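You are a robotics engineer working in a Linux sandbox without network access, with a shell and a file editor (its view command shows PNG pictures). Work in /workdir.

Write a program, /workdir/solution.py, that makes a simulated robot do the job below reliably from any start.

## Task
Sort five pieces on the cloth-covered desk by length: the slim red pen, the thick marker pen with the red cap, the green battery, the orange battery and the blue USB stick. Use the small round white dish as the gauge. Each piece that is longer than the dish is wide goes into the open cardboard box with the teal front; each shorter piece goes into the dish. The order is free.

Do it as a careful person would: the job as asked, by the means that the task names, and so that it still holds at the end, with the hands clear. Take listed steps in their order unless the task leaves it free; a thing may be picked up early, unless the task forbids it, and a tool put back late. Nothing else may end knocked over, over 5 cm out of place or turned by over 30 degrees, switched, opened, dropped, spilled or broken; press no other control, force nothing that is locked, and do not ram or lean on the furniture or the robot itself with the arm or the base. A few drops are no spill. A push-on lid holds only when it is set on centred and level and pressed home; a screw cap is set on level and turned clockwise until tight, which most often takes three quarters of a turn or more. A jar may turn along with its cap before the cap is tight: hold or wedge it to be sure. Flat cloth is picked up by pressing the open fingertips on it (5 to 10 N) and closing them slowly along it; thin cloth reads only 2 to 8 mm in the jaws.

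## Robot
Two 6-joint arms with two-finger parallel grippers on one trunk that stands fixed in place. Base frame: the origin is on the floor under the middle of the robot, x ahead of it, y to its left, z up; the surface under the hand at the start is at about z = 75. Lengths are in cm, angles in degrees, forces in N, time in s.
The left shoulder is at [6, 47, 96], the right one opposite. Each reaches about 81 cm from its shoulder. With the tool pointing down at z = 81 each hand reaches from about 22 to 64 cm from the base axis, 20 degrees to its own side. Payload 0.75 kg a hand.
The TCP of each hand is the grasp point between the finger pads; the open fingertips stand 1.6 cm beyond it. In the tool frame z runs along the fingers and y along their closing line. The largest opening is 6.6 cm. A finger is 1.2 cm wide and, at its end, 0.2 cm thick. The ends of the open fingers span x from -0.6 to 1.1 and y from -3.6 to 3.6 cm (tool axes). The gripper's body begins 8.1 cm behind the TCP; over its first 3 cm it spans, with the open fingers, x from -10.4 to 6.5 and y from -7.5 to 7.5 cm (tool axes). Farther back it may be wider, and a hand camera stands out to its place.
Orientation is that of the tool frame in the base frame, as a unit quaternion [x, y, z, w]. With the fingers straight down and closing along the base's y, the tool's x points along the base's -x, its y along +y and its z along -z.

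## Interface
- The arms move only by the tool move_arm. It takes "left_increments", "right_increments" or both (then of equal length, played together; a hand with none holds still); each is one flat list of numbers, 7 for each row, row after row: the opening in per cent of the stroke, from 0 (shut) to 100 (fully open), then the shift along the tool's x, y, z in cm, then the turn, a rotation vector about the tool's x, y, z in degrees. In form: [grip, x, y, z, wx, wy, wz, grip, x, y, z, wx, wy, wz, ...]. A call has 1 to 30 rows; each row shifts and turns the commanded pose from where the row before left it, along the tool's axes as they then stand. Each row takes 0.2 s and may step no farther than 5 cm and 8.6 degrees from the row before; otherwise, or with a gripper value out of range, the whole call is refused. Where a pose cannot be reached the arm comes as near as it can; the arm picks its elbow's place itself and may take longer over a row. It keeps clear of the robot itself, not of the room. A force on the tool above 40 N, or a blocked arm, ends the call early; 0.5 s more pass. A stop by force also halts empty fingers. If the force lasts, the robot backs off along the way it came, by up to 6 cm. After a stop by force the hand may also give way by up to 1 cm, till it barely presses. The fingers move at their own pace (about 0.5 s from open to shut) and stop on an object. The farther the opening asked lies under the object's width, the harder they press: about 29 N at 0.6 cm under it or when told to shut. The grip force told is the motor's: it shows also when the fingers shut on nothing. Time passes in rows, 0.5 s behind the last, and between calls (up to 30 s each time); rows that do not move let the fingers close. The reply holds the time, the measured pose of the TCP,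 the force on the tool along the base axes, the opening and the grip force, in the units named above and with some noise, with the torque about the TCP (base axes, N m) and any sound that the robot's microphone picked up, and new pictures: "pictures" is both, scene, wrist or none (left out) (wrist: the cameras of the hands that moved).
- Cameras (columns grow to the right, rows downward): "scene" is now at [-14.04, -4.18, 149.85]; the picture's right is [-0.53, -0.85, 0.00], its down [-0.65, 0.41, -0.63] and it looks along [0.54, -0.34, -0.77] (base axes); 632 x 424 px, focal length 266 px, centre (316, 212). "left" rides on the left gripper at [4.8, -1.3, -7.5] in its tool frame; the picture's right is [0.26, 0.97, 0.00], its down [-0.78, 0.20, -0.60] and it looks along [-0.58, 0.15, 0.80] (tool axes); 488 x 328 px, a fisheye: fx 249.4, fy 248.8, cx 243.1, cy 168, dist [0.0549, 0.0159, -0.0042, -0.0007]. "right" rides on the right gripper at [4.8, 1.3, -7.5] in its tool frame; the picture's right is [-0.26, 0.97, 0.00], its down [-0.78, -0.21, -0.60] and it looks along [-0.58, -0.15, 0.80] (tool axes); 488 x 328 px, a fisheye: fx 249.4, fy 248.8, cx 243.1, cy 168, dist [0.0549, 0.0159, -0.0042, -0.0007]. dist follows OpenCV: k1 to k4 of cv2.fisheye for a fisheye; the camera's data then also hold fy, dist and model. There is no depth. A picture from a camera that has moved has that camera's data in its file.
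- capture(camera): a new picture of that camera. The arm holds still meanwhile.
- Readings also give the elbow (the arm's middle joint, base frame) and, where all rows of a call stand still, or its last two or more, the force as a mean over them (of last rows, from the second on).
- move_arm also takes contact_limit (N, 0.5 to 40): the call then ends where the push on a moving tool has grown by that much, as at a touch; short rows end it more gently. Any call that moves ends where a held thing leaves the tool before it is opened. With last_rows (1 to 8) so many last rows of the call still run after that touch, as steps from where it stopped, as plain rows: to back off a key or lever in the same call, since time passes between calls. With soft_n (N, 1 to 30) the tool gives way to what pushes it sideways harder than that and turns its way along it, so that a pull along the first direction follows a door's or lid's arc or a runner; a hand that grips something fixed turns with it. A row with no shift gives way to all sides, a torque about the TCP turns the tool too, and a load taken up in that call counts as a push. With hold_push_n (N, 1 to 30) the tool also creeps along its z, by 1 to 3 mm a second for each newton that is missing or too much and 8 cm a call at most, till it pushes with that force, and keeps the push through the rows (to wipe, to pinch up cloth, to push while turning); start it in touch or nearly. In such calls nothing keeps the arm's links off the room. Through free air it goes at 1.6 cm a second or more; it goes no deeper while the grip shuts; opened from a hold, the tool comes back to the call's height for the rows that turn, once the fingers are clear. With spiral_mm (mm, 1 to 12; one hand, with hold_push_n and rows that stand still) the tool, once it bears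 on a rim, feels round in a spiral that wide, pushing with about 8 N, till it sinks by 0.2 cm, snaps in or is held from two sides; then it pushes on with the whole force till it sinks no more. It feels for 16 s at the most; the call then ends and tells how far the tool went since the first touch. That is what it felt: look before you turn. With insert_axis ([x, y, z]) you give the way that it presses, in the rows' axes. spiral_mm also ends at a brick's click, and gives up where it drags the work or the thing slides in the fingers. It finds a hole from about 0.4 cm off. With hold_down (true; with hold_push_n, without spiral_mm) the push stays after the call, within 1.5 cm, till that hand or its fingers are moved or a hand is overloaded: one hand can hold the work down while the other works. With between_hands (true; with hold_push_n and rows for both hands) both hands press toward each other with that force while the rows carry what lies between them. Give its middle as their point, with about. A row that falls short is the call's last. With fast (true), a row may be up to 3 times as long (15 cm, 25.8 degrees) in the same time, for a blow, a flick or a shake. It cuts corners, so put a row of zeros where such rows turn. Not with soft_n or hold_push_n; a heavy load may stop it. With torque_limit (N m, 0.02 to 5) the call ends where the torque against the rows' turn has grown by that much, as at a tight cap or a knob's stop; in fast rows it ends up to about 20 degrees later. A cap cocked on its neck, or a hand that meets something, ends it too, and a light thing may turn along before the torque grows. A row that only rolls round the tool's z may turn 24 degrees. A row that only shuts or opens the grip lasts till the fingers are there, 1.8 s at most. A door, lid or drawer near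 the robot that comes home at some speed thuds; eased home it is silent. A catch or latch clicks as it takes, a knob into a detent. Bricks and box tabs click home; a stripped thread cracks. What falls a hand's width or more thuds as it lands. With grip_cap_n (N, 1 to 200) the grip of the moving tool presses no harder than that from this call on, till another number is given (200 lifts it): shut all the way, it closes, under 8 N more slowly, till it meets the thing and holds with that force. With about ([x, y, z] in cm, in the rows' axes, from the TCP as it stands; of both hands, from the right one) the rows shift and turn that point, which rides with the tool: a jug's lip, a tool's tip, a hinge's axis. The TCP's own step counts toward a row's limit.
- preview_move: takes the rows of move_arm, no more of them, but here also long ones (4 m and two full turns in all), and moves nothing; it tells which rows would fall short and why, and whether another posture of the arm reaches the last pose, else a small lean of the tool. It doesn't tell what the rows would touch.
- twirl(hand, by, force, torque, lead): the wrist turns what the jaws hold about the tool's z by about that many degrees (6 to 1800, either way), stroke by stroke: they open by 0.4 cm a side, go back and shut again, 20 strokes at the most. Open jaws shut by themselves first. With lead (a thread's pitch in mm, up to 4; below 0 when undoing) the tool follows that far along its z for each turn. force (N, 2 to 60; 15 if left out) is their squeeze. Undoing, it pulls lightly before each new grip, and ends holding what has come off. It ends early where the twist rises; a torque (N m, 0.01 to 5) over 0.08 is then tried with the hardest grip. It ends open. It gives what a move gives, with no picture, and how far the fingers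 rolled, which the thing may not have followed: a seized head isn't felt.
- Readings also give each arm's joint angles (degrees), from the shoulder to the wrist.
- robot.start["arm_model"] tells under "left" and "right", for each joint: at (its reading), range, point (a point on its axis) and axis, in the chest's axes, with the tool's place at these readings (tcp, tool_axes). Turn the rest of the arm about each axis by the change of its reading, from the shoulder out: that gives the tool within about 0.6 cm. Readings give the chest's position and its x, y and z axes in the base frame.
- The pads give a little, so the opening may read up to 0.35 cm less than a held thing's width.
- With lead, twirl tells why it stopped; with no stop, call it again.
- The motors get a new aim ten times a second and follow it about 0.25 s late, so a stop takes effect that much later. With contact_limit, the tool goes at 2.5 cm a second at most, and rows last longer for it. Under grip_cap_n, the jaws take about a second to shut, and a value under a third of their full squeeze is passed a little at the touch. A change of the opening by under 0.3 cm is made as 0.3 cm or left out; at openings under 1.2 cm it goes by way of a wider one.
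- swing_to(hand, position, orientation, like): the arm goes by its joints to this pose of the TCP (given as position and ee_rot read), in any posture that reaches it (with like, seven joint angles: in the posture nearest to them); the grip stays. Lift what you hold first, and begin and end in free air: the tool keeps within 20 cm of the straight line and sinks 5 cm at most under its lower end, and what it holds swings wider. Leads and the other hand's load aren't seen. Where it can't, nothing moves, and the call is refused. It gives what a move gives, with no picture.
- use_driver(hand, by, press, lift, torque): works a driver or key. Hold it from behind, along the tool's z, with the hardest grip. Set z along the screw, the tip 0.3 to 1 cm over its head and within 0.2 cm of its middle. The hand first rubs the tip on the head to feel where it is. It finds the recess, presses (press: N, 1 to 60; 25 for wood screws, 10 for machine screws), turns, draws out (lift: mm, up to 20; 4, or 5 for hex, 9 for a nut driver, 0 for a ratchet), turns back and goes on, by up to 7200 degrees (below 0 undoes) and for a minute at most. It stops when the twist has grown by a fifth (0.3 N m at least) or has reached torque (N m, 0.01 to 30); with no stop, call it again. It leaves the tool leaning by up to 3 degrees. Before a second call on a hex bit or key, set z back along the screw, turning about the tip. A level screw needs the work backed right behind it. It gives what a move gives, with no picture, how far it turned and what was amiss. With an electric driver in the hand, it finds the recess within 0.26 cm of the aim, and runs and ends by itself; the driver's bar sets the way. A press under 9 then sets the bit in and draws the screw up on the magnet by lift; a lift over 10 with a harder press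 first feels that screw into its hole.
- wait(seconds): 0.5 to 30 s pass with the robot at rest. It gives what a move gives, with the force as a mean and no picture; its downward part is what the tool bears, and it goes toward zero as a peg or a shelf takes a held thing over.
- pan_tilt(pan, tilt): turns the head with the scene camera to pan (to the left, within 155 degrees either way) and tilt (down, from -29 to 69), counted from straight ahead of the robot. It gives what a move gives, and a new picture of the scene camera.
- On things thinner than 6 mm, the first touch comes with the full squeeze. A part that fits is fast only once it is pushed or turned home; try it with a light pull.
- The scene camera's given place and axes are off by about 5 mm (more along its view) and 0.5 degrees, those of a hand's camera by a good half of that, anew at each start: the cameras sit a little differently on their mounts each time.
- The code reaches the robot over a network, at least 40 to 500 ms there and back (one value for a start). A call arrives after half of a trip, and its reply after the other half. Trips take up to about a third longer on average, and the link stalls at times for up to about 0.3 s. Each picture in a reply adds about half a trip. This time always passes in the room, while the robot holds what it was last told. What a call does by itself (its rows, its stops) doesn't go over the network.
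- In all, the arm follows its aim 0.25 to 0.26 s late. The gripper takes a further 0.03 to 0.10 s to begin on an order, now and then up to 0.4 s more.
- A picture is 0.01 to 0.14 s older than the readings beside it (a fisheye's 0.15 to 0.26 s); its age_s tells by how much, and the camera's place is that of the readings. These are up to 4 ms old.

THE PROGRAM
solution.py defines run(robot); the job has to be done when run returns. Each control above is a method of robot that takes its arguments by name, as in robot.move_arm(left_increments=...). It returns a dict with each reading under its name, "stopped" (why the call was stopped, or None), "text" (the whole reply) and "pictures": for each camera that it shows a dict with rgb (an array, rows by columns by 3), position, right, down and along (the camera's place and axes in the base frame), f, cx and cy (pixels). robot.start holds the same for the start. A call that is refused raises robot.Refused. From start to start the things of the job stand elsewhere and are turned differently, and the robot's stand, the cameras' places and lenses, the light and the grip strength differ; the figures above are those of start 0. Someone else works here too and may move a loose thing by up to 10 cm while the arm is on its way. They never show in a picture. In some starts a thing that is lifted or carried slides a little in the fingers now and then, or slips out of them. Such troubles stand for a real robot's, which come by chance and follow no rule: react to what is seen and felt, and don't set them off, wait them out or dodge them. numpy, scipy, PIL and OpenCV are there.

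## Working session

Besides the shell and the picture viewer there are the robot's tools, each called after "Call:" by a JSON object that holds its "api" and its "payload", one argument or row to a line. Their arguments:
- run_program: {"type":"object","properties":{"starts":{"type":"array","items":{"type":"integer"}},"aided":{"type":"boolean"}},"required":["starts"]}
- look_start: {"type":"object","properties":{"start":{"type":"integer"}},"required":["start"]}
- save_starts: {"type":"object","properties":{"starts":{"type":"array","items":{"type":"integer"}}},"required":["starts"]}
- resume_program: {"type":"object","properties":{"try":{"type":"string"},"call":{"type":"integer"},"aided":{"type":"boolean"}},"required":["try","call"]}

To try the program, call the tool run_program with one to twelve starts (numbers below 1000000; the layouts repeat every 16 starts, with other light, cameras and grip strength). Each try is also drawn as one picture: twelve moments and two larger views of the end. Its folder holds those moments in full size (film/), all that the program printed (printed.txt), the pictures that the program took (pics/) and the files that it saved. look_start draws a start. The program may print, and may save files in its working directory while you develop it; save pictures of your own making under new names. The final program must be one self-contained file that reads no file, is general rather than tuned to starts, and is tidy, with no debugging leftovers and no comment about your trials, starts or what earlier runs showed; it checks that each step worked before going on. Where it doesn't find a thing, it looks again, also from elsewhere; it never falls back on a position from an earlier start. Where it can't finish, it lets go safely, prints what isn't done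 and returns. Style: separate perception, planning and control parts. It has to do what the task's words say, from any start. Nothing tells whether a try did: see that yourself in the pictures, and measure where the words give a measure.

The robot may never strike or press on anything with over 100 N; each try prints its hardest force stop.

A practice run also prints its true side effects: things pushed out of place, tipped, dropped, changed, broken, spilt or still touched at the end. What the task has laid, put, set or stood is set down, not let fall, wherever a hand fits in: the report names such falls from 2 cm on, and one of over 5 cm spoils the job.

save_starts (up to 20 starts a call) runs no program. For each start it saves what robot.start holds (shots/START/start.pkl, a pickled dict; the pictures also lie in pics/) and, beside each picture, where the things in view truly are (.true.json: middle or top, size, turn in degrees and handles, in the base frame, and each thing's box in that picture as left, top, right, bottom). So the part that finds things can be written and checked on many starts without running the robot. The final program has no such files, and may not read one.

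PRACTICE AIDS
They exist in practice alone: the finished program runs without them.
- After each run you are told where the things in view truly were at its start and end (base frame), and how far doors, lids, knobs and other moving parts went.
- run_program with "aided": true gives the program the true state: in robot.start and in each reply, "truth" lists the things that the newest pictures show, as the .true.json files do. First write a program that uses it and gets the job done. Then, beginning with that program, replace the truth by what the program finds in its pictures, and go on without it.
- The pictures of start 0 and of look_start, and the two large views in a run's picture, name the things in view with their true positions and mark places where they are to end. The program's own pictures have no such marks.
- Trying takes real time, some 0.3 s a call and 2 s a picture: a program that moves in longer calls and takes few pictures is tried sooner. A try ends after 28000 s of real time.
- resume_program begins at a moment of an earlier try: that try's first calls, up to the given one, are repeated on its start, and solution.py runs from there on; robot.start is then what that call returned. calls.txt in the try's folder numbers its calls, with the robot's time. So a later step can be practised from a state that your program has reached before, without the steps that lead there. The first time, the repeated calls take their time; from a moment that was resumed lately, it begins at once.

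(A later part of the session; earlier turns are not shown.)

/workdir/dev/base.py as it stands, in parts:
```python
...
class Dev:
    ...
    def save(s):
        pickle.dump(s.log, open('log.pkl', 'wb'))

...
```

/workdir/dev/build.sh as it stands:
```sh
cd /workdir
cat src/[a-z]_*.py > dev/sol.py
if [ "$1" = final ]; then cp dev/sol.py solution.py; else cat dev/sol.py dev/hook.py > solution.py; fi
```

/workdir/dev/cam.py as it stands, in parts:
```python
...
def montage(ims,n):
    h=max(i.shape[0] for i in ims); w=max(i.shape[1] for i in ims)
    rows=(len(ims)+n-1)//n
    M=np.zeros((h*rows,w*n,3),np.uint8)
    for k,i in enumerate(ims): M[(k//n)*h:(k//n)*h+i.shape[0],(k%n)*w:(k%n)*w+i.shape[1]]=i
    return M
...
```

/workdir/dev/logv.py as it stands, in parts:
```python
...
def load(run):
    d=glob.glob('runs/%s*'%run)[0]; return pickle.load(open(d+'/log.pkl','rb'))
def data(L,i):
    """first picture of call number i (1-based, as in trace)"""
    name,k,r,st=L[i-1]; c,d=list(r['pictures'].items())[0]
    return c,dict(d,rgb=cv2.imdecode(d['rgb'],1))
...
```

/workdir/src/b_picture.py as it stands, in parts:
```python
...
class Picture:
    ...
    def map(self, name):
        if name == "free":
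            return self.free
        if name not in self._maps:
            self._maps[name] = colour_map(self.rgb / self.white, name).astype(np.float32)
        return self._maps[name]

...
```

```bash
cd /workdir; cat src/h_job.py; cat dev/logv.py dev/t_find.py dev/t_plan.py dev/common.py
```

```text
# ======================================================================================
# The job
# ======================================================================================

class BoxSight(NamedTuple):
    """Where a hand saw the box, less where the head camera did, and the hand's twist then."""
    offset: np.ndarray
    twist: np.ndarray


class Job:
    TRIES = 7
    HEAD_DIRECTIONS = ((-3.0, 52.0), (-25.0, 50.0), (20.0, 50.0), (-10.0, 40.0))

    def __init__(self, robot):
        self.link, self.scene = Link(robot), Scene()
        self.arms = {side: Arm(self.link, side) for side in SIDES}
        self.head = Head(self.link, list(self.arms.values()))
        self.sorted = set()
        self.tries = dict.fromkeys(PIECES, 0)

    def run(self):
        try:
            self.find_layout()
            while self.sort_next() or self.review():
                pass
        except Setback as setback:
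            print(f"Had to stop: {setback}.")
        for piece in PIECES:
            print(f"{piece.name}: {'sorted' if piece in self.sorted else 'NOT sorted'}")

    # ---- The course of the job ----

    def find_layout(self):
        for arm in self.arms.values():
            arm.set_opening(FULL_OPENING)
            arm.steer([PARKED[arm.side]])
        for direction in self.HEAD_DIRECTIONS:
            self.scene.survey(self.head.look(self.scene.shift, direction), PIECES)
            if self.scene.knows_layout():
                return
        raise Setback("the box, the mat and the dish weren't all found")

    def sort_next(self):
        """Has one try at a piece that isn't sorted. Returns whether there was one to try."""
        pending = [piece for piece in PIECES if piece not in self.sorted and self.tries[piece] < self.TRIES]
        if not pending:
            return False
        piece = min(pending, key=lambda piece: self.tries[piece] // 3)
        self.tries[piece] += 1
        try:
            self.sort(piece)
        except Setback as setback:
            print(f"{piece.name}: {setback}.")
            self.recover(piece)
        return True

    def review(self):
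        """With the hands clear, checks that no piece lies where it shouldn't. Returns whether
        there is more to do."""
        for arm in self.arms.values():
            self.park(arm)
        shown = self.scene.survey(self.head.look(self.scene.shift), PIECES)
        strays = {piece for piece in shown if self.goal_of(piece) is BOX or not self.scene.in_dish(piece)}
        self.sorted -= strays
        return any(self.tries[piece] < self.TRIES for piece in strays)

    def goal_of(self, piece):
        return BOX if self.scene.lengths[piece] > self.scene.lengths[DISH] else DISH

    def sort(self, piece):
        self.locate(piece)
        goal = self.goal_of(piece)
        if goal is DISH and self.scene.in_dish(piece):
            self.sorted.add(piece)
            return
        print(f"{piece.name}: {self.scene.lengths[piece]:.1f} cm long, the dish is "
              f"{self.scene.lengths[DISH]:.1f} cm wide, so it goes into the {goal.name}.")
        transfer = plan_transfer(self.scene, {side: arm.twist for side, arm in self.arms.items()}, piece, goal)
        if transfer is None:
            raise Setback("no hand can get at it")
        arm = self.take_turn(transfer.side)
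        sight = self.sight_box(arm, transfer.release) if transfer.goal is BOX else None
        hold = self.pick(arm, piece, *self.approach(arm, piece, transfer.grasp))
        if transfer.goal is BOX:
            self.put_in_box(arm, piece, hold, transfer.release, sight)
        elif transfer.goal is DISH:
            self.put_in_dish(arm, piece, hold)
        else:
            self.put_on_mat(arm, piece, hold)

    def recover(self, piece):
        """Gets the hands empty and off the desk after a setback."""
        for arm in self.arms.values():
            try:
                if arm.pose().position[2] < DESK_Z + 12.0:
                    arm.nudge(8.0 * UP)
                if arm.holds(piece):
                    self.put_on_mat(arm, piece, self.held)
            except Setback as setback:
                print(f"{piece.name}: {setback}.")
            arm.set_opening(FULL_OPENING)

    # ---- Finding ----

    def survey(self, leave_out=None):
        """Looks with the head camera at all that can be seen from outside the box."""
        pieces = [piece for piece in PIECES if piece is not leave_out
                  and (piece not in self.sorted or piece in self.scene.places)]
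        return self.scene.survey(self.head.look(self.scene.shift), pieces)

    def locate(self, piece):
        self.survey()
        if piece not in self.scene.places:
            for arm in self.arms.values():
                self.park(arm)
            self.survey()
        if piece not in self.scene.places and not self.search(piece):
            self.tries[piece] += 2
            raise Setback("it can't be found")

    def search(self, piece):
        """Looks the desk over with the hands' cameras, first where the head camera can't see."""
        scene, picture = self.scene, self.head.look(self.scene.shift)
        obstacles = Obstacles(scene)
        spots = grid(np.arange(16.0, 75.0, 3.0), np.arange(-48.0, 48.0, 3.0), MAT_Z + 0.7)
        spots = spots[scene.on_cloth(spots) & (spots[:, 0] > PLATE_FRONT) & (spots[:, 0] < obstacles.back)]
        spots[beside(obstacles.books, BOOKS_SIZE, spots) < 0.0, 2] = BOOKS_Z + 0.7
        spots = spots[obstacles.from_fixtures(spots) > 0.5]
        middle = (obstacles.mat.middle + obstacles.books.middle) / 2
        spots = spots[np.argsort(norm(spots - middle) + spots[:, 0] + 100.0 * obstacles.in_sight(picture, spots))]
        for _ in range(16):
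            if not len(spots):
                break
            side, move = min(((side, self.planner(arm).view_of(spots[0])) for side, arm in self.arms.items()),
                             key=lambda option: option[1].cost)
            done = norm(spots - spots[0]) < 5.0
            if move.cost < FEASIBLE:
                arm = self.take_turn(side)
                self.travel(arm, move.pose)
                picture = arm.look().twisted(arm.twist)
                if scene.note(piece, scene.find(piece, picture)):
                    return True
                done |= obstacles.in_sight(picture, spots) & (norm(spots - spots[0]) < 16.0)
            spots = spots[~done]
        return False

    # ---- Getting about ----

    def planner(self, arm, piece=None, scene=None):
        return Planner(scene or self.scene, arm.side, arm.twist, piece)

    def travel(self, arm, target, piece=None, hold=None):
        if hold is None:
            arm.set_opening(FULL_OPENING)
        path = self.planner(arm, piece).path(arm.pose(), target, arm.width(), hold)
        if path is None:
            raise Setback(f"there is no clear way for the {arm.side} arm")
        arm.follow(path)

    def park(self, arm):
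        if not is_near(arm.pose(), PARKED[arm.side], 5.0, 15.0):
            self.travel(arm, PARKED[arm.side])

    def take_turn(self, side):
        """Only one arm is over the desk at a time."""
        self.park(self.arms[SIDES[side == "left"]])
        return self.arms[side]

    # ---- Picking ----

    def approach(self, arm, piece, grasp):
        """Comes down on a piece in stages, looking at it each time. Returns its place and the grasp."""
        scene, place = self.scene, self.scene.places[piece]
        is_long, (sense, tilt) = self.goal_of(piece) is BOX, grasp.numbers
        self.travel(arm, grasp.back(LOOKS[0]))
        registration = Registration(scene, arm.twist)
        for distance, leeway in zip(LOOKS, (4.0, 2.5, 2.0)):
            if distance == LOOKS[-1]:
                arm.set_opening(grasp.opening)
            arm.reach(grasp.back(distance), 0.08 * distance + 0.1)
            view = arm.look()
            picture = view.twisted(arm.twist)
            seen = scene.find(piece, picture, near=place)
            if seen is None:
                scene.forget(piece)
                raise Setback("it isn't where it was")
            alignment = dot(seen.direction, place.direction)
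            if norm(seen.middle - place.middle) > leeway or abs(alignment) < 0.9:
                scene.note(piece, seen)
                raise Setback("it lies elsewhere than was thought")
            others = {shape: scene.find(shape, picture, within=4.0) for shape in (DISH, *PIECES)
                      if shape in scene.places and shape is not piece and shape not in self.sorted}
            pixel = picture.project(seen.middle)
            arm.twist = registration.add(view, {piece: seen, **others})
            picture = view.twisted(arm.twist)
            place = piece.fit(picture, replace(seen, middle=picture.on_level(pixel, seen.middle[2])), 0.2, 3.0)
            sense *= np.sign(alignment)
            grasp = self.planner(arm, piece).grasp(place, is_long, sense, tilt, tilt_spread=4.0)
        scene.note(piece, place)
        if grasp.cost > FEASIBLE + 2.0:
            raise Setback("there is no room for the fingers")
        return place, grasp

    def pick(self, arm, piece, place, grasp):
        """Grasps and lifts a piece. Returns its place in the tool frame."""
        arm.set_opening(grasp.opening)
        arm.reach(grasp.back(LOOKS[-1] - 0.8), 0.3)
        if arm.touch_down(grasp) > 1.2:
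            raise Setback("the fingers met something above the ground")
        self.held = hold_of(place, grasp.pose)
        arm.set_opening(0.0)
        if not arm.holds(piece):
            arm.set_opening(grasp.opening)
            raise Setback("the fingers didn't shut on it")
        self.scene.forget(piece)
        arm.nudge(-(LOOKS[0] + 1.0) * grasp.way)
        return self.check_hold(arm, piece, self.held)[0]

    def check_hold(self, arm, piece, hold):
        """Checks that the piece is still held. Returns how it lies there now, and the view."""
        view = arm.look()
        if not arm.holds(piece):
            raise Setback("it slipped out of the fingers")
        seen = piece.fit_in_hand(view.picture, view.hand, hold)
        self.held = seen if seen.quality > 0.35 else hold
        return self.held, view

    # ---- Placing ----

    def let_go(self, arm, piece, release, distance):
        """Comes in along the release's way, opens the fingers and goes back."""
        arm.reach(release.back(distance), 0.5)
        arm.reach(release.pose, 0.2, stride=2.0)
        if not arm.holds(piece):
            raise Setback("it slipped out of the fingers")
        arm.set_opening(release.opening)
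        arm.nudge(-(HOVER + 1.0) * release.way)
        arm.set_opening(FULL_OPENING)

    def put_on_mat(self, arm, piece, hold):
        release = self.planner(arm, piece).onto_mat(hold)
        self.travel(arm, release.back(HOVER), piece, hold)
        self.let_go(arm, piece, release, HOVER)
        self.scene.note(piece, self.scene.find(piece, arm.look().twisted(arm.twist)))

    def put_in_dish(self, arm, piece, hold):
        scene, release = self.scene, None
        local = scene
        for _ in range(4):
            release = self.planner(arm, piece, local).into_dish(hold, release)
            if release.cost > FEASIBLE:
                release = self.planner(arm, piece, local).into_dish(hold)
            if release.cost > FEASIBLE:
                raise Setback("this hand can't lay it into the dish")
            if local is not scene and is_near(arm.pose(), release.back(HOVER), 4.0, 15.0):
                break
            self.travel(arm, release.back(HOVER), piece, hold)
            self.survey(leave_out=piece)
            hold, view = self.check_hold(arm, piece, hold)
            dish = scene.find(DISH, view.twisted(arm.twist)) or scene.places[DISH]
            local = scene.with_moved([DISH, *filter(scene.in_dish, PIECES)], dish.middle - scene.places[DISH].middle)
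        else:
            raise Setback("the dish wasn't found under the hand")
        self.let_go(arm, piece, release, HOVER)
        picture = arm.look().twisted(arm.twist)
        scene.note(piece, scene.find(piece, picture))
        if not shows_in_dish(picture, piece, local.places[DISH]):
            raise Setback("it isn't seen in the dish")
        self.sorted.add(piece)

    def look_into_box(self, arm, release):
        """Looks down at the rim with the open hand, in the posture of a release."""
        box = self.scene.places[BOX]
        front = level(heading_of(box.direction) + 90.0)
        target = release.pose.shifted(6.0 * UP + 3.0 * front - 4.0 * unit(release.pose.axes[:, 2] * [1, 1, 0]))
        self.travel(arm, target)
        arm.reach(target, 1.0)
        picture = arm.look().twisted(arm.twist)
        return picture, RIM.around(picture, box)

    def sight_box(self, arm, release):
        """A held piece hides the box from the hand's camera, so the hand looks at it beforehand."""
        _, rim = self.look_into_box(arm, release)
        self.survey()
        if rim is None or norm(rim.middle - self.scene.places[BOX].middle) > 4.0:
            raise Setback("the box's rim wasn't found under the hand")
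        return BoxSight(rim.middle - self.scene.places[BOX].middle + self.scene.shift, arm.twist)

    def put_in_box(self, arm, piece, hold, release, sight):
        scene, arm.twist = self.scene, sight.twist
        for attempt in range(4):
            planner = self.planner(arm, piece, scene.with_moved([BOX], sight.offset - scene.shift))
            release = planner.into_box(hold, release)
            if release.cost > FEASIBLE:
                raise Setback("this hand can't lower it into the box")
            rise = RIM_Z + 3.5 - held_points(piece, hold, release.pose)[:, 2].min()
            if attempt > 0 and is_near(arm.pose(), release.back(rise), 3.0, 10.0):
                break
            self.travel(arm, release.back(rise), piece, hold)
            self.survey(leave_out=piece)
            hold, _ = self.check_hold(arm, piece, hold)
        else:
            raise Setback("it doesn't hang still over the box")
        self.let_go(arm, piece, release, rise)
        self.sorted.add(piece)
        picture, rim = self.look_into_box(arm, release)
        if scene.note(piece, scene.find(piece, picture)) or not shows_in_box(picture, piece, rim or scene.places[BOX]):
            self.sorted.remove(piece)
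            raise Setback("it isn't seen in the box")


def run(robot):
    Job(robot).run()
from t_find import *
import glob
SH={s.name:s for s in (BOX,BOOKS,MAT,DISH,*PIECES)}
def load(run):
    d=glob.glob('runs/%s*'%run)[0]; return pickle.load(open(d+'/log.pkl','rb'))
def data(L,i):
    """first picture of call number i (1-based, as in trace)"""
    name,k,r,st=L[i-1]; c,d=list(r['pictures'].items())[0]
    return c,dict(d,rgb=cv2.imdecode(d['rgb'],1))
def readings(L,i):
    R={}
    for e in L[:i]: R.update(e[2])
    return R
def hand(R,s): return Pose(np.array(R[s+'_position']),Rotation.from_quat(R[s+'_ee_rot']).as_matrix())
def scene_at(L,i):
    sc=Scene(); st=L[min(i,len(L))-1][3]; sc.shift=st['shift']
    for n,(m,d,q) in st['places'].items(): sc.note(SH[n],Place(m,d,1.,q),True)
    return sc
def pic(L,i):
    c,d=data(L,i); st=L[i-1][3]; R=readings(L,i)
    if c=='scene':
        return c,Picture(d,st['shift']).without([h for s in SIDES for h in robot_hulls(s,hand(R,s),R[s+'_width'])],2)
    return c,View(Picture(d).without_fingers(hand(R,c),R[c+'_width']),hand(R,c)).twisted(st['twist'][c])
def outline(sh,p):
    fr=Pose(p.middle,turn(2,heading_of(p.direction)))
    if sh is DISH: return p.middle+5.4*level(np.arange(0,361,15.))
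    if isinstance(sh,Piece):
        a=unit(np.cross(p.direction,UP+1e-3))*sh.width/2; b=p.direction*sh.length/2
        K=p.middle+np.array([a+b,b*1.05,b-a,-a-b,a-b,a+b])
    else: K=fr.carry(np.array([(1,1,0),(1,-1,0),(-1,-1,0),(-1,1,0),(1,1,0)])*{'box':BOX_SIZE,'rim':BOX_SIZE,'books':BOOKS_SIZE,'mat':MAT_SIZE}[sh.name]/2)
    return np.concatenate([np.linspace(a,b,8) for a,b in zip(K,K[1:])])
def render(P,c,places,label='',zoom=None):
    im=np.clip(P.rgb*1.15*(0.75+0.25*P.free[...,None])+(1-P.free[...,None])*[25,0,25],0,255).astype(np.uint8); o=np.zeros(2); k=1
    if c=='scene':
        ctr=P.project(places[MAT].middle+[5,-8,3]) if MAT in places else np.array([316,212]); k=2
        o=np.clip(np.rint(ctr-[122,82]),0,[632-244,424-164]).astype(int); im=cv2.resize(im[o[1]:o[1]+164,o[0]:o[0]+244],None,fx=2,fy=2,interpolation=cv2.INTER_CUBIC)
    im=np.ascontiguousarray(im)
    for sh,p in places.items():
        if p is not None: cv2.polylines(im,[np.int32(np.clip((P.project(outline(sh,p))-o+.5)*k-.5,-2000,2000)*16)],False,(255,255,0),1,cv2.LINE_AA,4)
    cv2.putText(im,label,(4,16),0,.55,(0,255,255),2); return im
if __name__=='__main__':
    L=load(sys.argv[1]); ims=[]
    for i in map(int,sys.argv[2:]):
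        while not L[i-1][2].get('pictures'): i-=1
        c,P=pic(L,i); ims.append(render(P,c,scene_at(L,i+1).places,'%d %s'%(i,c)))
    save('v/m.png',montage(ims,3))
from common import *
import sol
from sol import *
NM={'blue USB stick':'USB stick','slim red pen':'slim pen','thick marker pen':'marker pen'}
def tplace(N,sh):
    t=N[NM.get(sh.name,sh.name)]; y=t['yaw']+(90 if 'usb' in t['name'] else 0); c=np.array(t['centre'],float)
    if sh.name in('box','books','dish'): c[2]=t['foot_top_z'][1]
    if sh.name in('box','books'): y+=180
    return Place(c,level(y))
def hide_plate(P):
    P.free=P.without([grid([0,PLATE_FRONT],[-60,60],[PLATE_FOOT,PLATE_TOP])],2).free
if __name__=='__main__':
  Q={}
  for s in range(56):
    st=start(s); N=named(truth(s)); P=Picture(st['pictures']['scene']); hide_plate(P)
    t0=time.time(); F={}
    F[BOX]=BOX.find(P); 
    if F[BOX] is None: print(s,'no box'); continue
    F[BOOKS]=BOOKS.under(P,F[BOX]); F[DISH]=DISH.find(P,F[BOOKS])
    for p in PIECES: F[p]=p.find(P,F[BOOKS],allowed=lambda m:in_work_area(m) and m[1]>F[BOOKS].middle[1]-17)
    E={sh:f.middle-tplace(N,sh).middle for sh,f in F.items() if f is not None and (NM.get(sh.name,sh.name) in N)}
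    m=np.median(list(E.values()),0); o=''
    for sh,f in F.items():
        if sh not in E: o+=' | %s MISSING'%sh.name; continue
        e=(E[sh]-m)[:2]; dy=wrapped(heading_of(f.direction)-heading_of(tplace(N,sh).direction),180 if 'batt' in sh.name else 360)*(sh is not DISH)
        sc=sh.fit(P,f,.3,3,.1).scale
        if norm(e)>1 or abs(dy)>12 or f.quality<sh.good_enough+.08: o+=' | %s %s %.0f q%.2f'%(sh.name,e,dy,f.quality)
        if norm(e)<2: Q.setdefault(sh.name,[]).append([*e,dy,f.quality,sc])
    if o: print(s,m[:2],o)
  print(time.time()-t0)
  for k,v in Q.items(): v=np.array(v); print(k,len(v),'mean',v.mean(0),'sd',v.std(0),'qmin %.2f'%v[:,3].min())
from t_find import *
def tscene(s):
    N=named(truth(s)); sc=Scene(); b=np.array(N['box']['centre'])
    for sh in (BOX,DISH,*PIECES): sc.note(sh,tplace(N,sh),True)
    sc.note(BOOKS,Place(vectors(b[0]+.3,b[1]-.9,80),level(89.)),True); sc.note(MAT,Place(vectors(b[0]-4.4,b[1]+24.3,75.3),level(90.)),True)
    return sc
def f(a): return ' '.join('%.0f'%v if abs(v)>=10 else '%.1f'%v for v in a)
if __name__=='__main__':
  Z={s:np.zeros(3) for s in SIDES}
  for s in map(int,sys.argv[1:]):
    sc=tscene(s)
    for p in PIECES:
        t0=time.time(); goal=BOX if p.length>11 else DISH
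        for attempt in range(2):
            T=plan_transfer(sc,Z,p,goal)
            if T is None: print(s,p.name,'NONE'); break
            pl=Planner(sc,T.side,Z[T.side],p); h=hold_of(sc.places[p],T.grasp.pose)
            a=pl.path(PARKED[T.side],T.grasp.back(LOOKS[0]),6.6); b=pl.path(T.grasp.back(LOOKS[0]),T.release.back(13.5 if T.goal is BOX else HOVER),p.width,h)
            roll=np.degrees(np.arcsin(T.grasp.pose.axes[2,1]))
            print(s,p.name[:6],T.side[0],T.goal.name,'g%.1f'%T.grasp.cost,f([*T.grasp.numbers,roll,T.grasp.opening]),'| r%.1f'%T.release.cost,f(T.release.numbers),'|',*[None if x is None else '%d/%.0f'%(len(x.position),x.position[:,2].max()) for x in(a,b)],'%.0fs'%(time.time()-t0))
            if T.goal is BOX: sc.forget(p); break
            m=T.release.pose.carry(h.middle[None])[0]; m[2]=75.4+p.height/2; d=T.release.pose.axes@h.direction; d[2]=0
            sc.note(p,Place(m,unit(d)))
            if T.goal is DISH: break
import sys,json,time,pickle,os
sys.path.insert(0,'/workdir/dev'); os.chdir('/workdir')
import numpy as np, cv2
from cam import montage, save
np.set_printoptions(precision=2,suppress=True,linewidth=200)
def truth(s):
    T={}
    for c in('scene','left','right'):
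        for t in json.load(open(f'shots/{s}/pics/000_{c}.true.json'))['things']: T[t['name'],tuple(t['centre'])]=t
    return list(T.values())
def start(s): return pickle.load(open(f'shots/{s}/start.pkl','rb'))
def named(T):
    D={}
    for t in T:
        D.setdefault(t['name'],[]).append(t)
    out={k:v[0] for k,v in D.items()}
    b=sorted(D.get('rechargeable battery',[]),key=lambda t:-t['centre'][1])
    if len(b)==2: out['green battery'],out['orange battery']=b
    for a,c in(('pen','slim pen'),('usb stick','USB stick'),('trinket dish','dish'),('software box','box'),('handbook','books')):
        if a in out: out[c]=out[a]
    return out
```

View /workdir/start0/pics/000_scene.png

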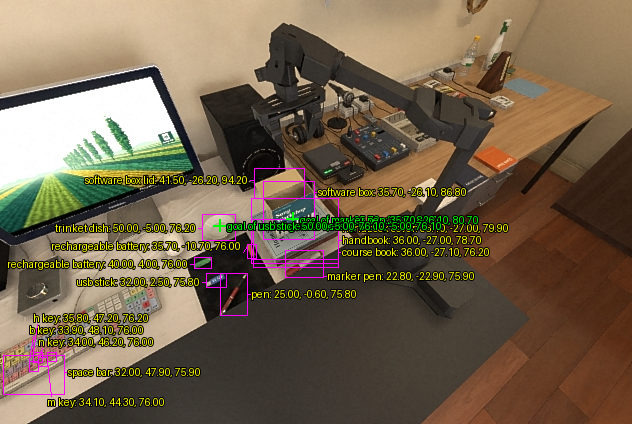

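```bash
cd /workdir; ls runs; ls runs/007*; head -150 runs/007*/trace.txt | cut -c1-200
```

```text
002_start12
003_start15
004_start12
007_start12
calls.txt
film
film.png
log.pkl
pics
printed.txt
solution.py
trace.txt
>> 3 sort blue USB stick
>> 4 approach left blue USB stick
   4 path -> path22/114
   6 add  {'blue USB stick': 'P([37.48  8.33 75.8 ] d[0.02 1.   0.  ] q0.94)', 'dish': 'P([55.72  0.94 77.4 ] d[ 0.98 -0.18  0.  ] q0.86)', 'green battery': 'P([45.54  9.88 76.  ] d[0. 1. 0.] q0.99)',
   9 add  {'blue USB stick': 'P([37.    8.16 75.8 ] d[0.01 1.   0.  ] q0.94)', 'dish': 'P([54.26  1.02 77.4 ] d[1.   0.02 0.  ] q0.69)', 'green battery': 'P([44.91  9.71 76.  ] d[-0.02 -1.    0.  ] q1
   13 add  {'blue USB stick': 'P([37.08  8.05 75.8 ] d[-0.03  1.    0.  ] q0.94)', 'dish': 'P([54.56  0.82 77.4 ] d[ 0.99 -0.12  0.  ] q0.68)', 'green battery': 'P([45.15  9.57 76.  ] d[-0.05 -1.    0
   13 approach -> (P([37.11  8.05 75.8 ] d[-0.03  1.    0.  ] q0.94),M([37.14  7.18 77.05] o4.6 c0.5 n[-1.  -0.2]))
>> 13 pick left blue USB stick
   25 touch_down -> -0.31
   28 fit_in_hand -> P([ 0.5  -0.03  1.14] d[ 1.   -0.03  0.08] q0.54)
>> 28 put_in_dish left blue USB stick
   28 path -> path9/88
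   31 fit_in_hand -> P([0.44 0.19 1.05] d[ 1.   -0.01  0.07] q0.88)
>> 31 let_go left blue USB stick
   40 let_go left blue USB stick M([53.81  0.76 78.5 ] o3.0 c2.0 n[-47.28  24.04   0.    -0.59   0.47   1.46]) 8.00 -> None
>> 41 sort green battery
>> 42 approach left green battery
   42 path -> path13/90
   45 add  {'green battery': 'P([46.12  9.45 76.  ] d[0. 1. 0.] q1.00)', 'dish': 'P([54.36  1.24 77.4 ] d[ 0.92 -0.4   0.  ] q0.98)', 'orange battery': 'P([43.3  -1.66 76.  ] d[0.94 0.34 0.  ] q0.95)'
   48 add  {'green battery': 'P([46.17  9.34 76.  ] d[-0.01 -1.    0.  ] q1.00)', 'dish': 'P([54.37  1.03 77.4 ] d[ 0.92 -0.39  0.  ] q0.94)', 'orange battery': 'P([43.29 -1.83 76.  ] d[0.96 0.27 0.  
   52 add  {'green battery': 'P([46.18  9.35 76.  ] d[0.02 1.   0.  ] q1.00)', 'dish': 'P([54.4   1.13 77.4 ] d[ 0.88 -0.47  0.  ] q0.67)', 'orange battery': 'P([43.45 -1.91 76.  ] d[0.92 0.4  0.  ] q
   52 approach -> (P([46.2   9.38 76.  ] d[0.03 1.   0.  ] q1.00),M([46.21  9.43 77.22] o4.4 c0.4 n[-1.   14.76]))
>> 52 pick left green battery
   62 touch_down -> -0.31
   65 fit_in_hand -> P([0.27 0.13 1.2 ] d[ 0.97 -0.02 -0.24] q0.85)
>> 65 put_in_dish left green battery
   65 path -> path12/88
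   68 fit_in_hand -> P([0.2  0.15 1.24] d[ 0.98 -0.   -0.19] q0.88)
>> 68 let_go left green battery
   77 let_go left green battery M([52.35  0.08 78.71] o2.5 c1.7 n[-59.27  23.29   7.6   -1.89  -0.38   1.42]) 8.00 -> None
>> 78 sort orange battery
>> 79 approach left orange battery
   79 path -> path21/90
   81 add  {'orange battery': 'P([43.35 -2.68 76.  ] d[-0.97 -0.25  0.  ] q0.99)', 'dish': 'P([54.45  0.25 77.4 ] d[ 0.45 -0.89  0.  ] q0.78)', 'slim red pen': 'None', 'thick marker pen': 'None'} -> [
   84 add  {'orange battery': 'P([43.09 -2.3  76.  ] d[-0.96 -0.28  0.  ] q1.00)', 'dish': 'P([53.91  0.4  77.4 ] d[-0.07 -1.    0.  ] q0.69)', 'slim red pen': 'None', 'thick marker pen': 'None'} -> [
   88 add  {'orange battery': 'P([43.1  -2.46 76.  ] d[-0.96 -0.3   0.  ] q1.00)', 'dish': 'None', 'slim red pen': 'None', 'thick marker pen': 'None'} -> [ 0.06  1.6  -0.01]
   88 approach -> (P([43.12 -2.53 76.  ] d[-0.96 -0.29  0.  ] q1.00),M([42.88 -2.43 77.45] o3.9 c0.9 n[-1.   15.43]))
>> 88 pick left orange battery
   99 touch_down -> -0.24
   102 fit_in_hand -> P([0.05 0.1  1.48] d[ 0.96  0.01 -0.27] q0.96)
>> 102 put_in_dish left orange battery
   102 path -> path22/88
   105 fit_in_hand -> P([0.15 0.02 1.42] d[ 0.96  0.04 -0.29] q0.93)
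>> 105 let_go left orange battery
   115 let_go left orange battery M([55.54  2.55 79.07] o2.5 c1.9 n[-49.53  24.26   3.69   1.67   1.47   1.62]) 8.00 -> None
>> 116 sort slim red pen
   117 path -> path26/116
>> 118 sight_box right M([ 40.32 -20.31  97.48] o3.0 c1.1 n[179.96 -74.37  -0.11   3.78])
   118 path -> path18/115
   120 look_into_box -> (,P([ 42.07 -20.65  93.7 ] d[0.02 1.   0.  ] q0.86))
   121 sight_box -> ([ 3.64 -0.63  0.  ],[0. 0. 0.])
>> 121 approach right slim red pen
   121 path -> path21/112
>> 123 recover slim red pen
>> 123 sort slim red pen
>> 124 sight_box right M([ 35.13 -20.    97.48] o3.0 c1.1 n[179.96 -74.37  -0.11   3.78])
   124 path -> path23/112
   126 look_into_box -> (,None)
>> 127 recover slim red pen
>> 127 sort slim red pen
>> 128 sight_box right M([ 40.24 -20.46  97.48] o3.0 c1.1 n[179.96 -74.37  -0.11   3.78])
   128 path -> path4/104
   130 look_into_box -> (,P([ 42.13 -20.62  93.7 ] d[0.02 1.   0.  ] q0.88))
   131 sight_box -> ([ 3.7  -0.59  0.  ],[0. 0. 0.])
>> 131 approach right slim red pen
   131 path -> path20/106
>> 133 recover slim red pen
>> 133 sort thick marker pen
>> 134 sight_box right M([ 35.41 -19.73  97.39] o3.6 c1.2 n[179.98 -73.82  -0.05   3.69])
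   134 path -> path23/112
   136 look_into_box -> (,None)
>> 137 recover thick marker pen
>> 137 sort thick marker pen
>> 138 sight_box right M([ 40.25 -20.12  97.44] o3.6 c1.3 n[179.99 -74.08  -0.03   3.74])
   138 path -> path3/104
   140 look_into_box -> (,P([ 42.08 -20.66  93.7 ] d[0.02 1.   0.  ] q0.86))
   141 sight_box -> ([ 3.65 -0.65 -0.  ],[0. 0. 0.])
>> 141 approach right thick marker pen
   141 path -> path18/103
   144 add  {'thick marker pen': 'P([ 25.29 -17.59  76.15] d[0.32 0.95 0.  ] q0.76)', 'dish': 'None', 'slim red pen': 'P([30.57  0.93 75.83] d[0.98 0.18 0.  ] q0.86)'} -> [-0.4  -1.8  -1.32]
   147 add  {'thick marker pen': 'P([ 25.97 -17.79  76.15] d[0.35 0.93 0.  ] q0.77)', 'dish': 'None', 'slim red pen': 'P([31.89  0.66 75.83] d[0.98 0.18 0.  ] q0.84)'} -> [-0.76 -2.37 -0.76]
   151 add  {'thick marker pen': 'P([ 26.19 -18.02  76.15] d[0.35 0.94 0.  ] q0.73)', 'dish': 'None', 'slim red pen': 'P([32.09  0.17 75.83] d[0.97 0.23 0.  ] q0.85)'} -> [-1.54 -3.87  0.09]
   151 approach -> (P([ 26.27 -18.06  76.15] d[0.34 0.94 0.  ] q0.71),M([ 25.08 -21.48  77.12] o3.5 c1.2 n[ 1.   -0.11]))
>> 151 pick right thick marker pen
   163 touch_down -> -0.19
   166 fit_in_hand -> P([-3.77 -0.21  1.23] d[-1.   -0.01 -0.  ] q0.84)
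>> 166 put_in_box right thick marker pen
   166 path -> path31/112
   170 fit_in_hand -> P([-3.9  -0.38  1.45] d[-1.   -0.02 -0.01] q0.77)
>> 170 let_go right thick marker pen
   179 let_go right thick marker pen M([ 42.48 -20.96  97.45] o3.6 c1.2 n[180.9  -74.16  -0.     3.75]) 9.55 -> None
   179 path -> path3/104
   181 look_into_box -> (,P([ 41.85 -20.65  93.7 ] d[0. 1. 0.] q0.77))
>> 181 sort slim red pen
>> 182 sight_box right M([ 40.39 -20.53  97.48] o3.0 c1.1 n[179.96 -74.37  -0.11   3.78])
   182 path -> path2/103
   184 look_into_box -> (,P([ 42.03 -20.72  93.7 ] d[0.01 1.   0.  ] q0.88))
   185 sight_box -> ([ 3.59 -0.71  0.  ],[0. 0. 0.])
>> 185 approach right slim red pen
   185 path -> path22/112
>> 187 recover slim red pen
>> 187 sort slim red pen
>> 188 sight_box right M([ 35.34 -20.18  97.48] o3.0 c1.1 n[179.96 -74.37  -0.11   3.78])
   188 path -> path23/112
   190 look_into_box -> (,None)
>> 191 recover slim red pen
>> 191 sort slim red pen
>> 192 sight_box right M([ 40.32 -20.63  97.48] o3.0 c1.1 n[179.96 -74.37  -0.11   3.78])
   192 path -> path4/104
   194 look_into_box -> (,P([ 42.07 -20.61  93.7 ] d[0.03 1.   0.  ] q0.87))
   195 sight_box -> ([ 3.64 -0.58  0.  ],[0. 0. 0.])
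>> 195 approach right slim red pen
   195 path -> path20/106
>> 197 recover slim red pen
>> 197 sort slim red pen
>> 198 sight_box right M([ 40.39 -20.54  97.48] o3.0 c1.1 n[179.96 -74.37  -0.11   3.78])
   198 path -> path20/106
   200 look_into_box -> (,P([ 42.08 -20.6   93.7 ] d[0.01 1.   0.  ] q0.86))
   201 sight_box -> ([ 3.65 -0.58  0.  ],[0. 0. 0.])
>> 201 approach right slim red pen
   201 path -> path19/106
>> 203 recover slim red pen
>> 203 review
   203 path -> path25/116
>> 205 sort blue USB stick
>> 206 approach left blue USB stick
   206 path -> path25/115
   208 add  {'blue USB stick': 'P([54.22  1.27 75.8 ] d[-0.48  0.88  0.  ] q0.79)', 'dish': 'None', 'green battery': 'P([52.58  0.02 76.  ] d[-0.3   0.95  0.  ] q0.90)', 'orange battery': 'P([56.12  1
   211 add  {'blue USB stick': 'P([54.67  1.09 75.8 ] d[-0.47  0.89  0.  ] q0.78)', 'dish': 'None', 'green battery': 'P([52.9  -0.14 76.  ] d[-0.3   0.95  0.  ] q0.94)', 'orange battery': 'P([56.59  1
   215 add  {'blue USB stick': 'P([55.48 -0.49 75.8 ] d[ 0.48 -0.87  0.  ] q0.79)', 'dish': 'None', 'green battery': 'P([52.9  -0.36 76.  ] d[ 0.29 -0.96  0.  ] q0.95)', 'orange battery': 'P([56.68  1
   215 approach -> (P([55.51 -0.62 75.8 ] d[ 0.51 -0.86  0.  ] q0.80),M([54.69  0.73 77.27] o4.8 c4.1 n[ 1.   28.64]))
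>> 215 pick left blue USB stick
   220 touch_down -> 1.37
>> 220 recover blue USB stick
>> 222 sort blue USB stick
>> 223 approach left blue USB stick
   223 path -> path33/118
   226 add  {'blue USB stick': 'P([55.71 -0.62 75.8 ] d[ 0.64 -0.77  0.  ] q0.82)', 'dish': 'None', 'green battery': 'P([53.2  -0.66 76.  ] d[-0.42  0.91  0.  ] q0.92)', 'orange battery': 'P([56.43  1
   229 add  {'blue USB stick': 'P([54.71  0.81 75.8 ] d[-0.6  0.8  0. ] q0.81)', 'dish': 'None', 'green battery': 'P([53.06 -0.43 76.  ] d[-0.4   0.92  0.  ] q0.95)', 'orange battery': 'P([56.48  1.43
   233 add  {'blue USB stick': 'P([55.71 -0.54 75.8 ] d[ 0.6 -0.8  0. ] q0.79)', 'dish': 'None', 'green battery': 'P([53.08 -0.53 76.  ] d[-0.45  0.9   0.  ] q0.95)', 'orange battery': 'P([56.52  1.31
   233 approach -> (P([55.75 -0.66 75.8 ] d[ 0.61 -0.79  0.  ] q0.79),M([54.76  0.6  77.26] o4.8 c4.1 n[ 1.   28.48]))
>> 233 pick left blue USB stick
   242 touch_down -> 0.18
>> 244 recover blue USB stick
>> 246 sort green battery
   247 path -> path37/124
>> 249 approach right green battery
   249 path -> path30/115
   251 add  {'green battery': 'P([52.97 -1.04 76.  ] d[ 0.62 -0.78  0.  ] q0.81)', 'dish': 'None', 'blue USB stick': 'P([54.21  0.22 75.8 ] d[-0.66  0.75  0.  ] q0.80)', 'orange battery': 'P([55.65  1
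   254 add  {'green battery': 'P([53.44 -0.81 76.  ] d[ 0.65 -0.76  0.  ] q0.82)', 'dish': 'None', 'blue USB stick': 'P([54.67  0.43 75.8 ] d[-0.68  0.74  0.  ] q0.86)', 'orange battery': 'P([56.16  1
```

```bash
cd /workdir; sh dev/build.sh; python dev/logv.py 007 3 116 121 122 123 127 143 166 170 181 204 205
```

```text
(no output)
```

View /workdir/v/m.png

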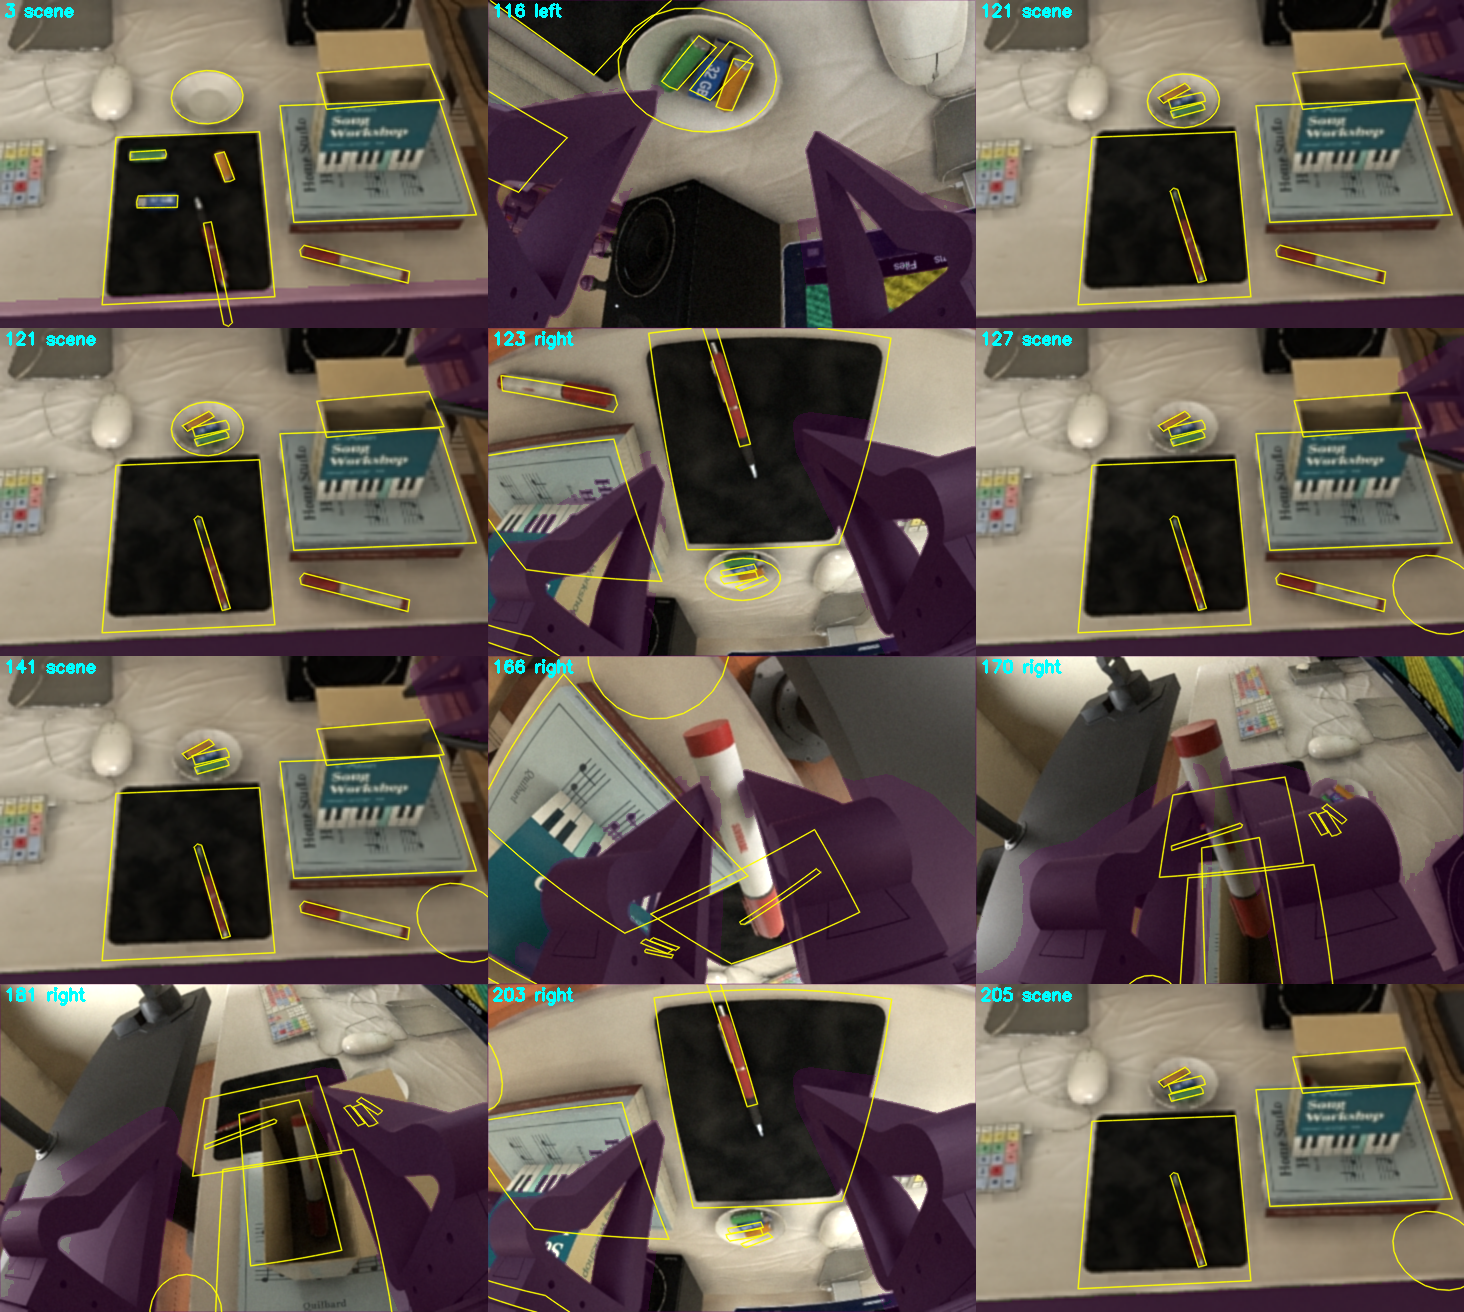

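```bash
cd /workdir; cat > dev/t_cmp.py <<'E'
from logv import *
L=load(sys.argv[1]); ims=[]
for i in map(int,sys.argv[2:]):
    while not (L[i-1][2].get('pictures') and 'scene' in L[i-1][2]['pictures']): i-=1
    c,d=data(L,i); im=cv2.resize(d['rgb'][130:300,230:450],None,fx=3,fy=3,interpolation=cv2.INTER_CUBIC)
    for y in range(0,510,30): cv2.line(im,(0,y),(660,y),(0,255,255),1) if y%90==0 else None
    cv2.putText(im,str(i),(4,16),0,.55,(0,255,255),2); ims.append(im)
save('v/m.png',montage(ims,2))
E
python dev/t_cmp.py 007 3 42 79 117; cat runs/007*/printed.txt | head -20
```

```text
blue USB stick: 5.4 cm long, the dish is 10.8 cm wide, so it goes into the dish.
green battery: 4.9 cm long, the dish is 10.8 cm wide, so it goes into the dish.
orange battery: 4.8 cm long, the dish is 10.8 cm wide, so it goes into the dish.
slim red pen: 14.9 cm long, the dish is 10.8 cm wide, so it goes into the box.
slim red pen: it lies elsewhere than was thought.
slim red pen: 14.9 cm long, the dish is 10.8 cm wide, so it goes into the box.
slim red pen: the box's rim wasn't found under the hand.
slim red pen: 14.9 cm long, the dish is 10.8 cm wide, so it goes into the box.
slim red pen: it lies elsewhere than was thought.
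thick marker pen: 13.1 cm long, the dish is 10.8 cm wide, so it goes into the box.
thick marker pen: the box's rim wasn't found under the hand.
thick marker pen: 13.1 cm long, the dish is 10.8 cm wide, so it goes into the box.
slim red pen: 14.9 cm long, the dish is 10.8 cm wide, so it goes into the box.
slim red pen: it lies elsewhere than was thought.
slim red pen: 14.9 cm long, the dish is 10.8 cm wide, so it goes into the box.
slim red pen: the box's rim wasn't found under the hand.
slim red pen: 14.9 cm long, the dish is 10.8 cm wide, so it goes into the box.
slim red pen: it lies elsewhere than was thought.
slim red pen: 14.9 cm long, the dish is 10.8 cm wide, so it goes into the box.
slim red pen: it lies elsewhere than was thought.
```

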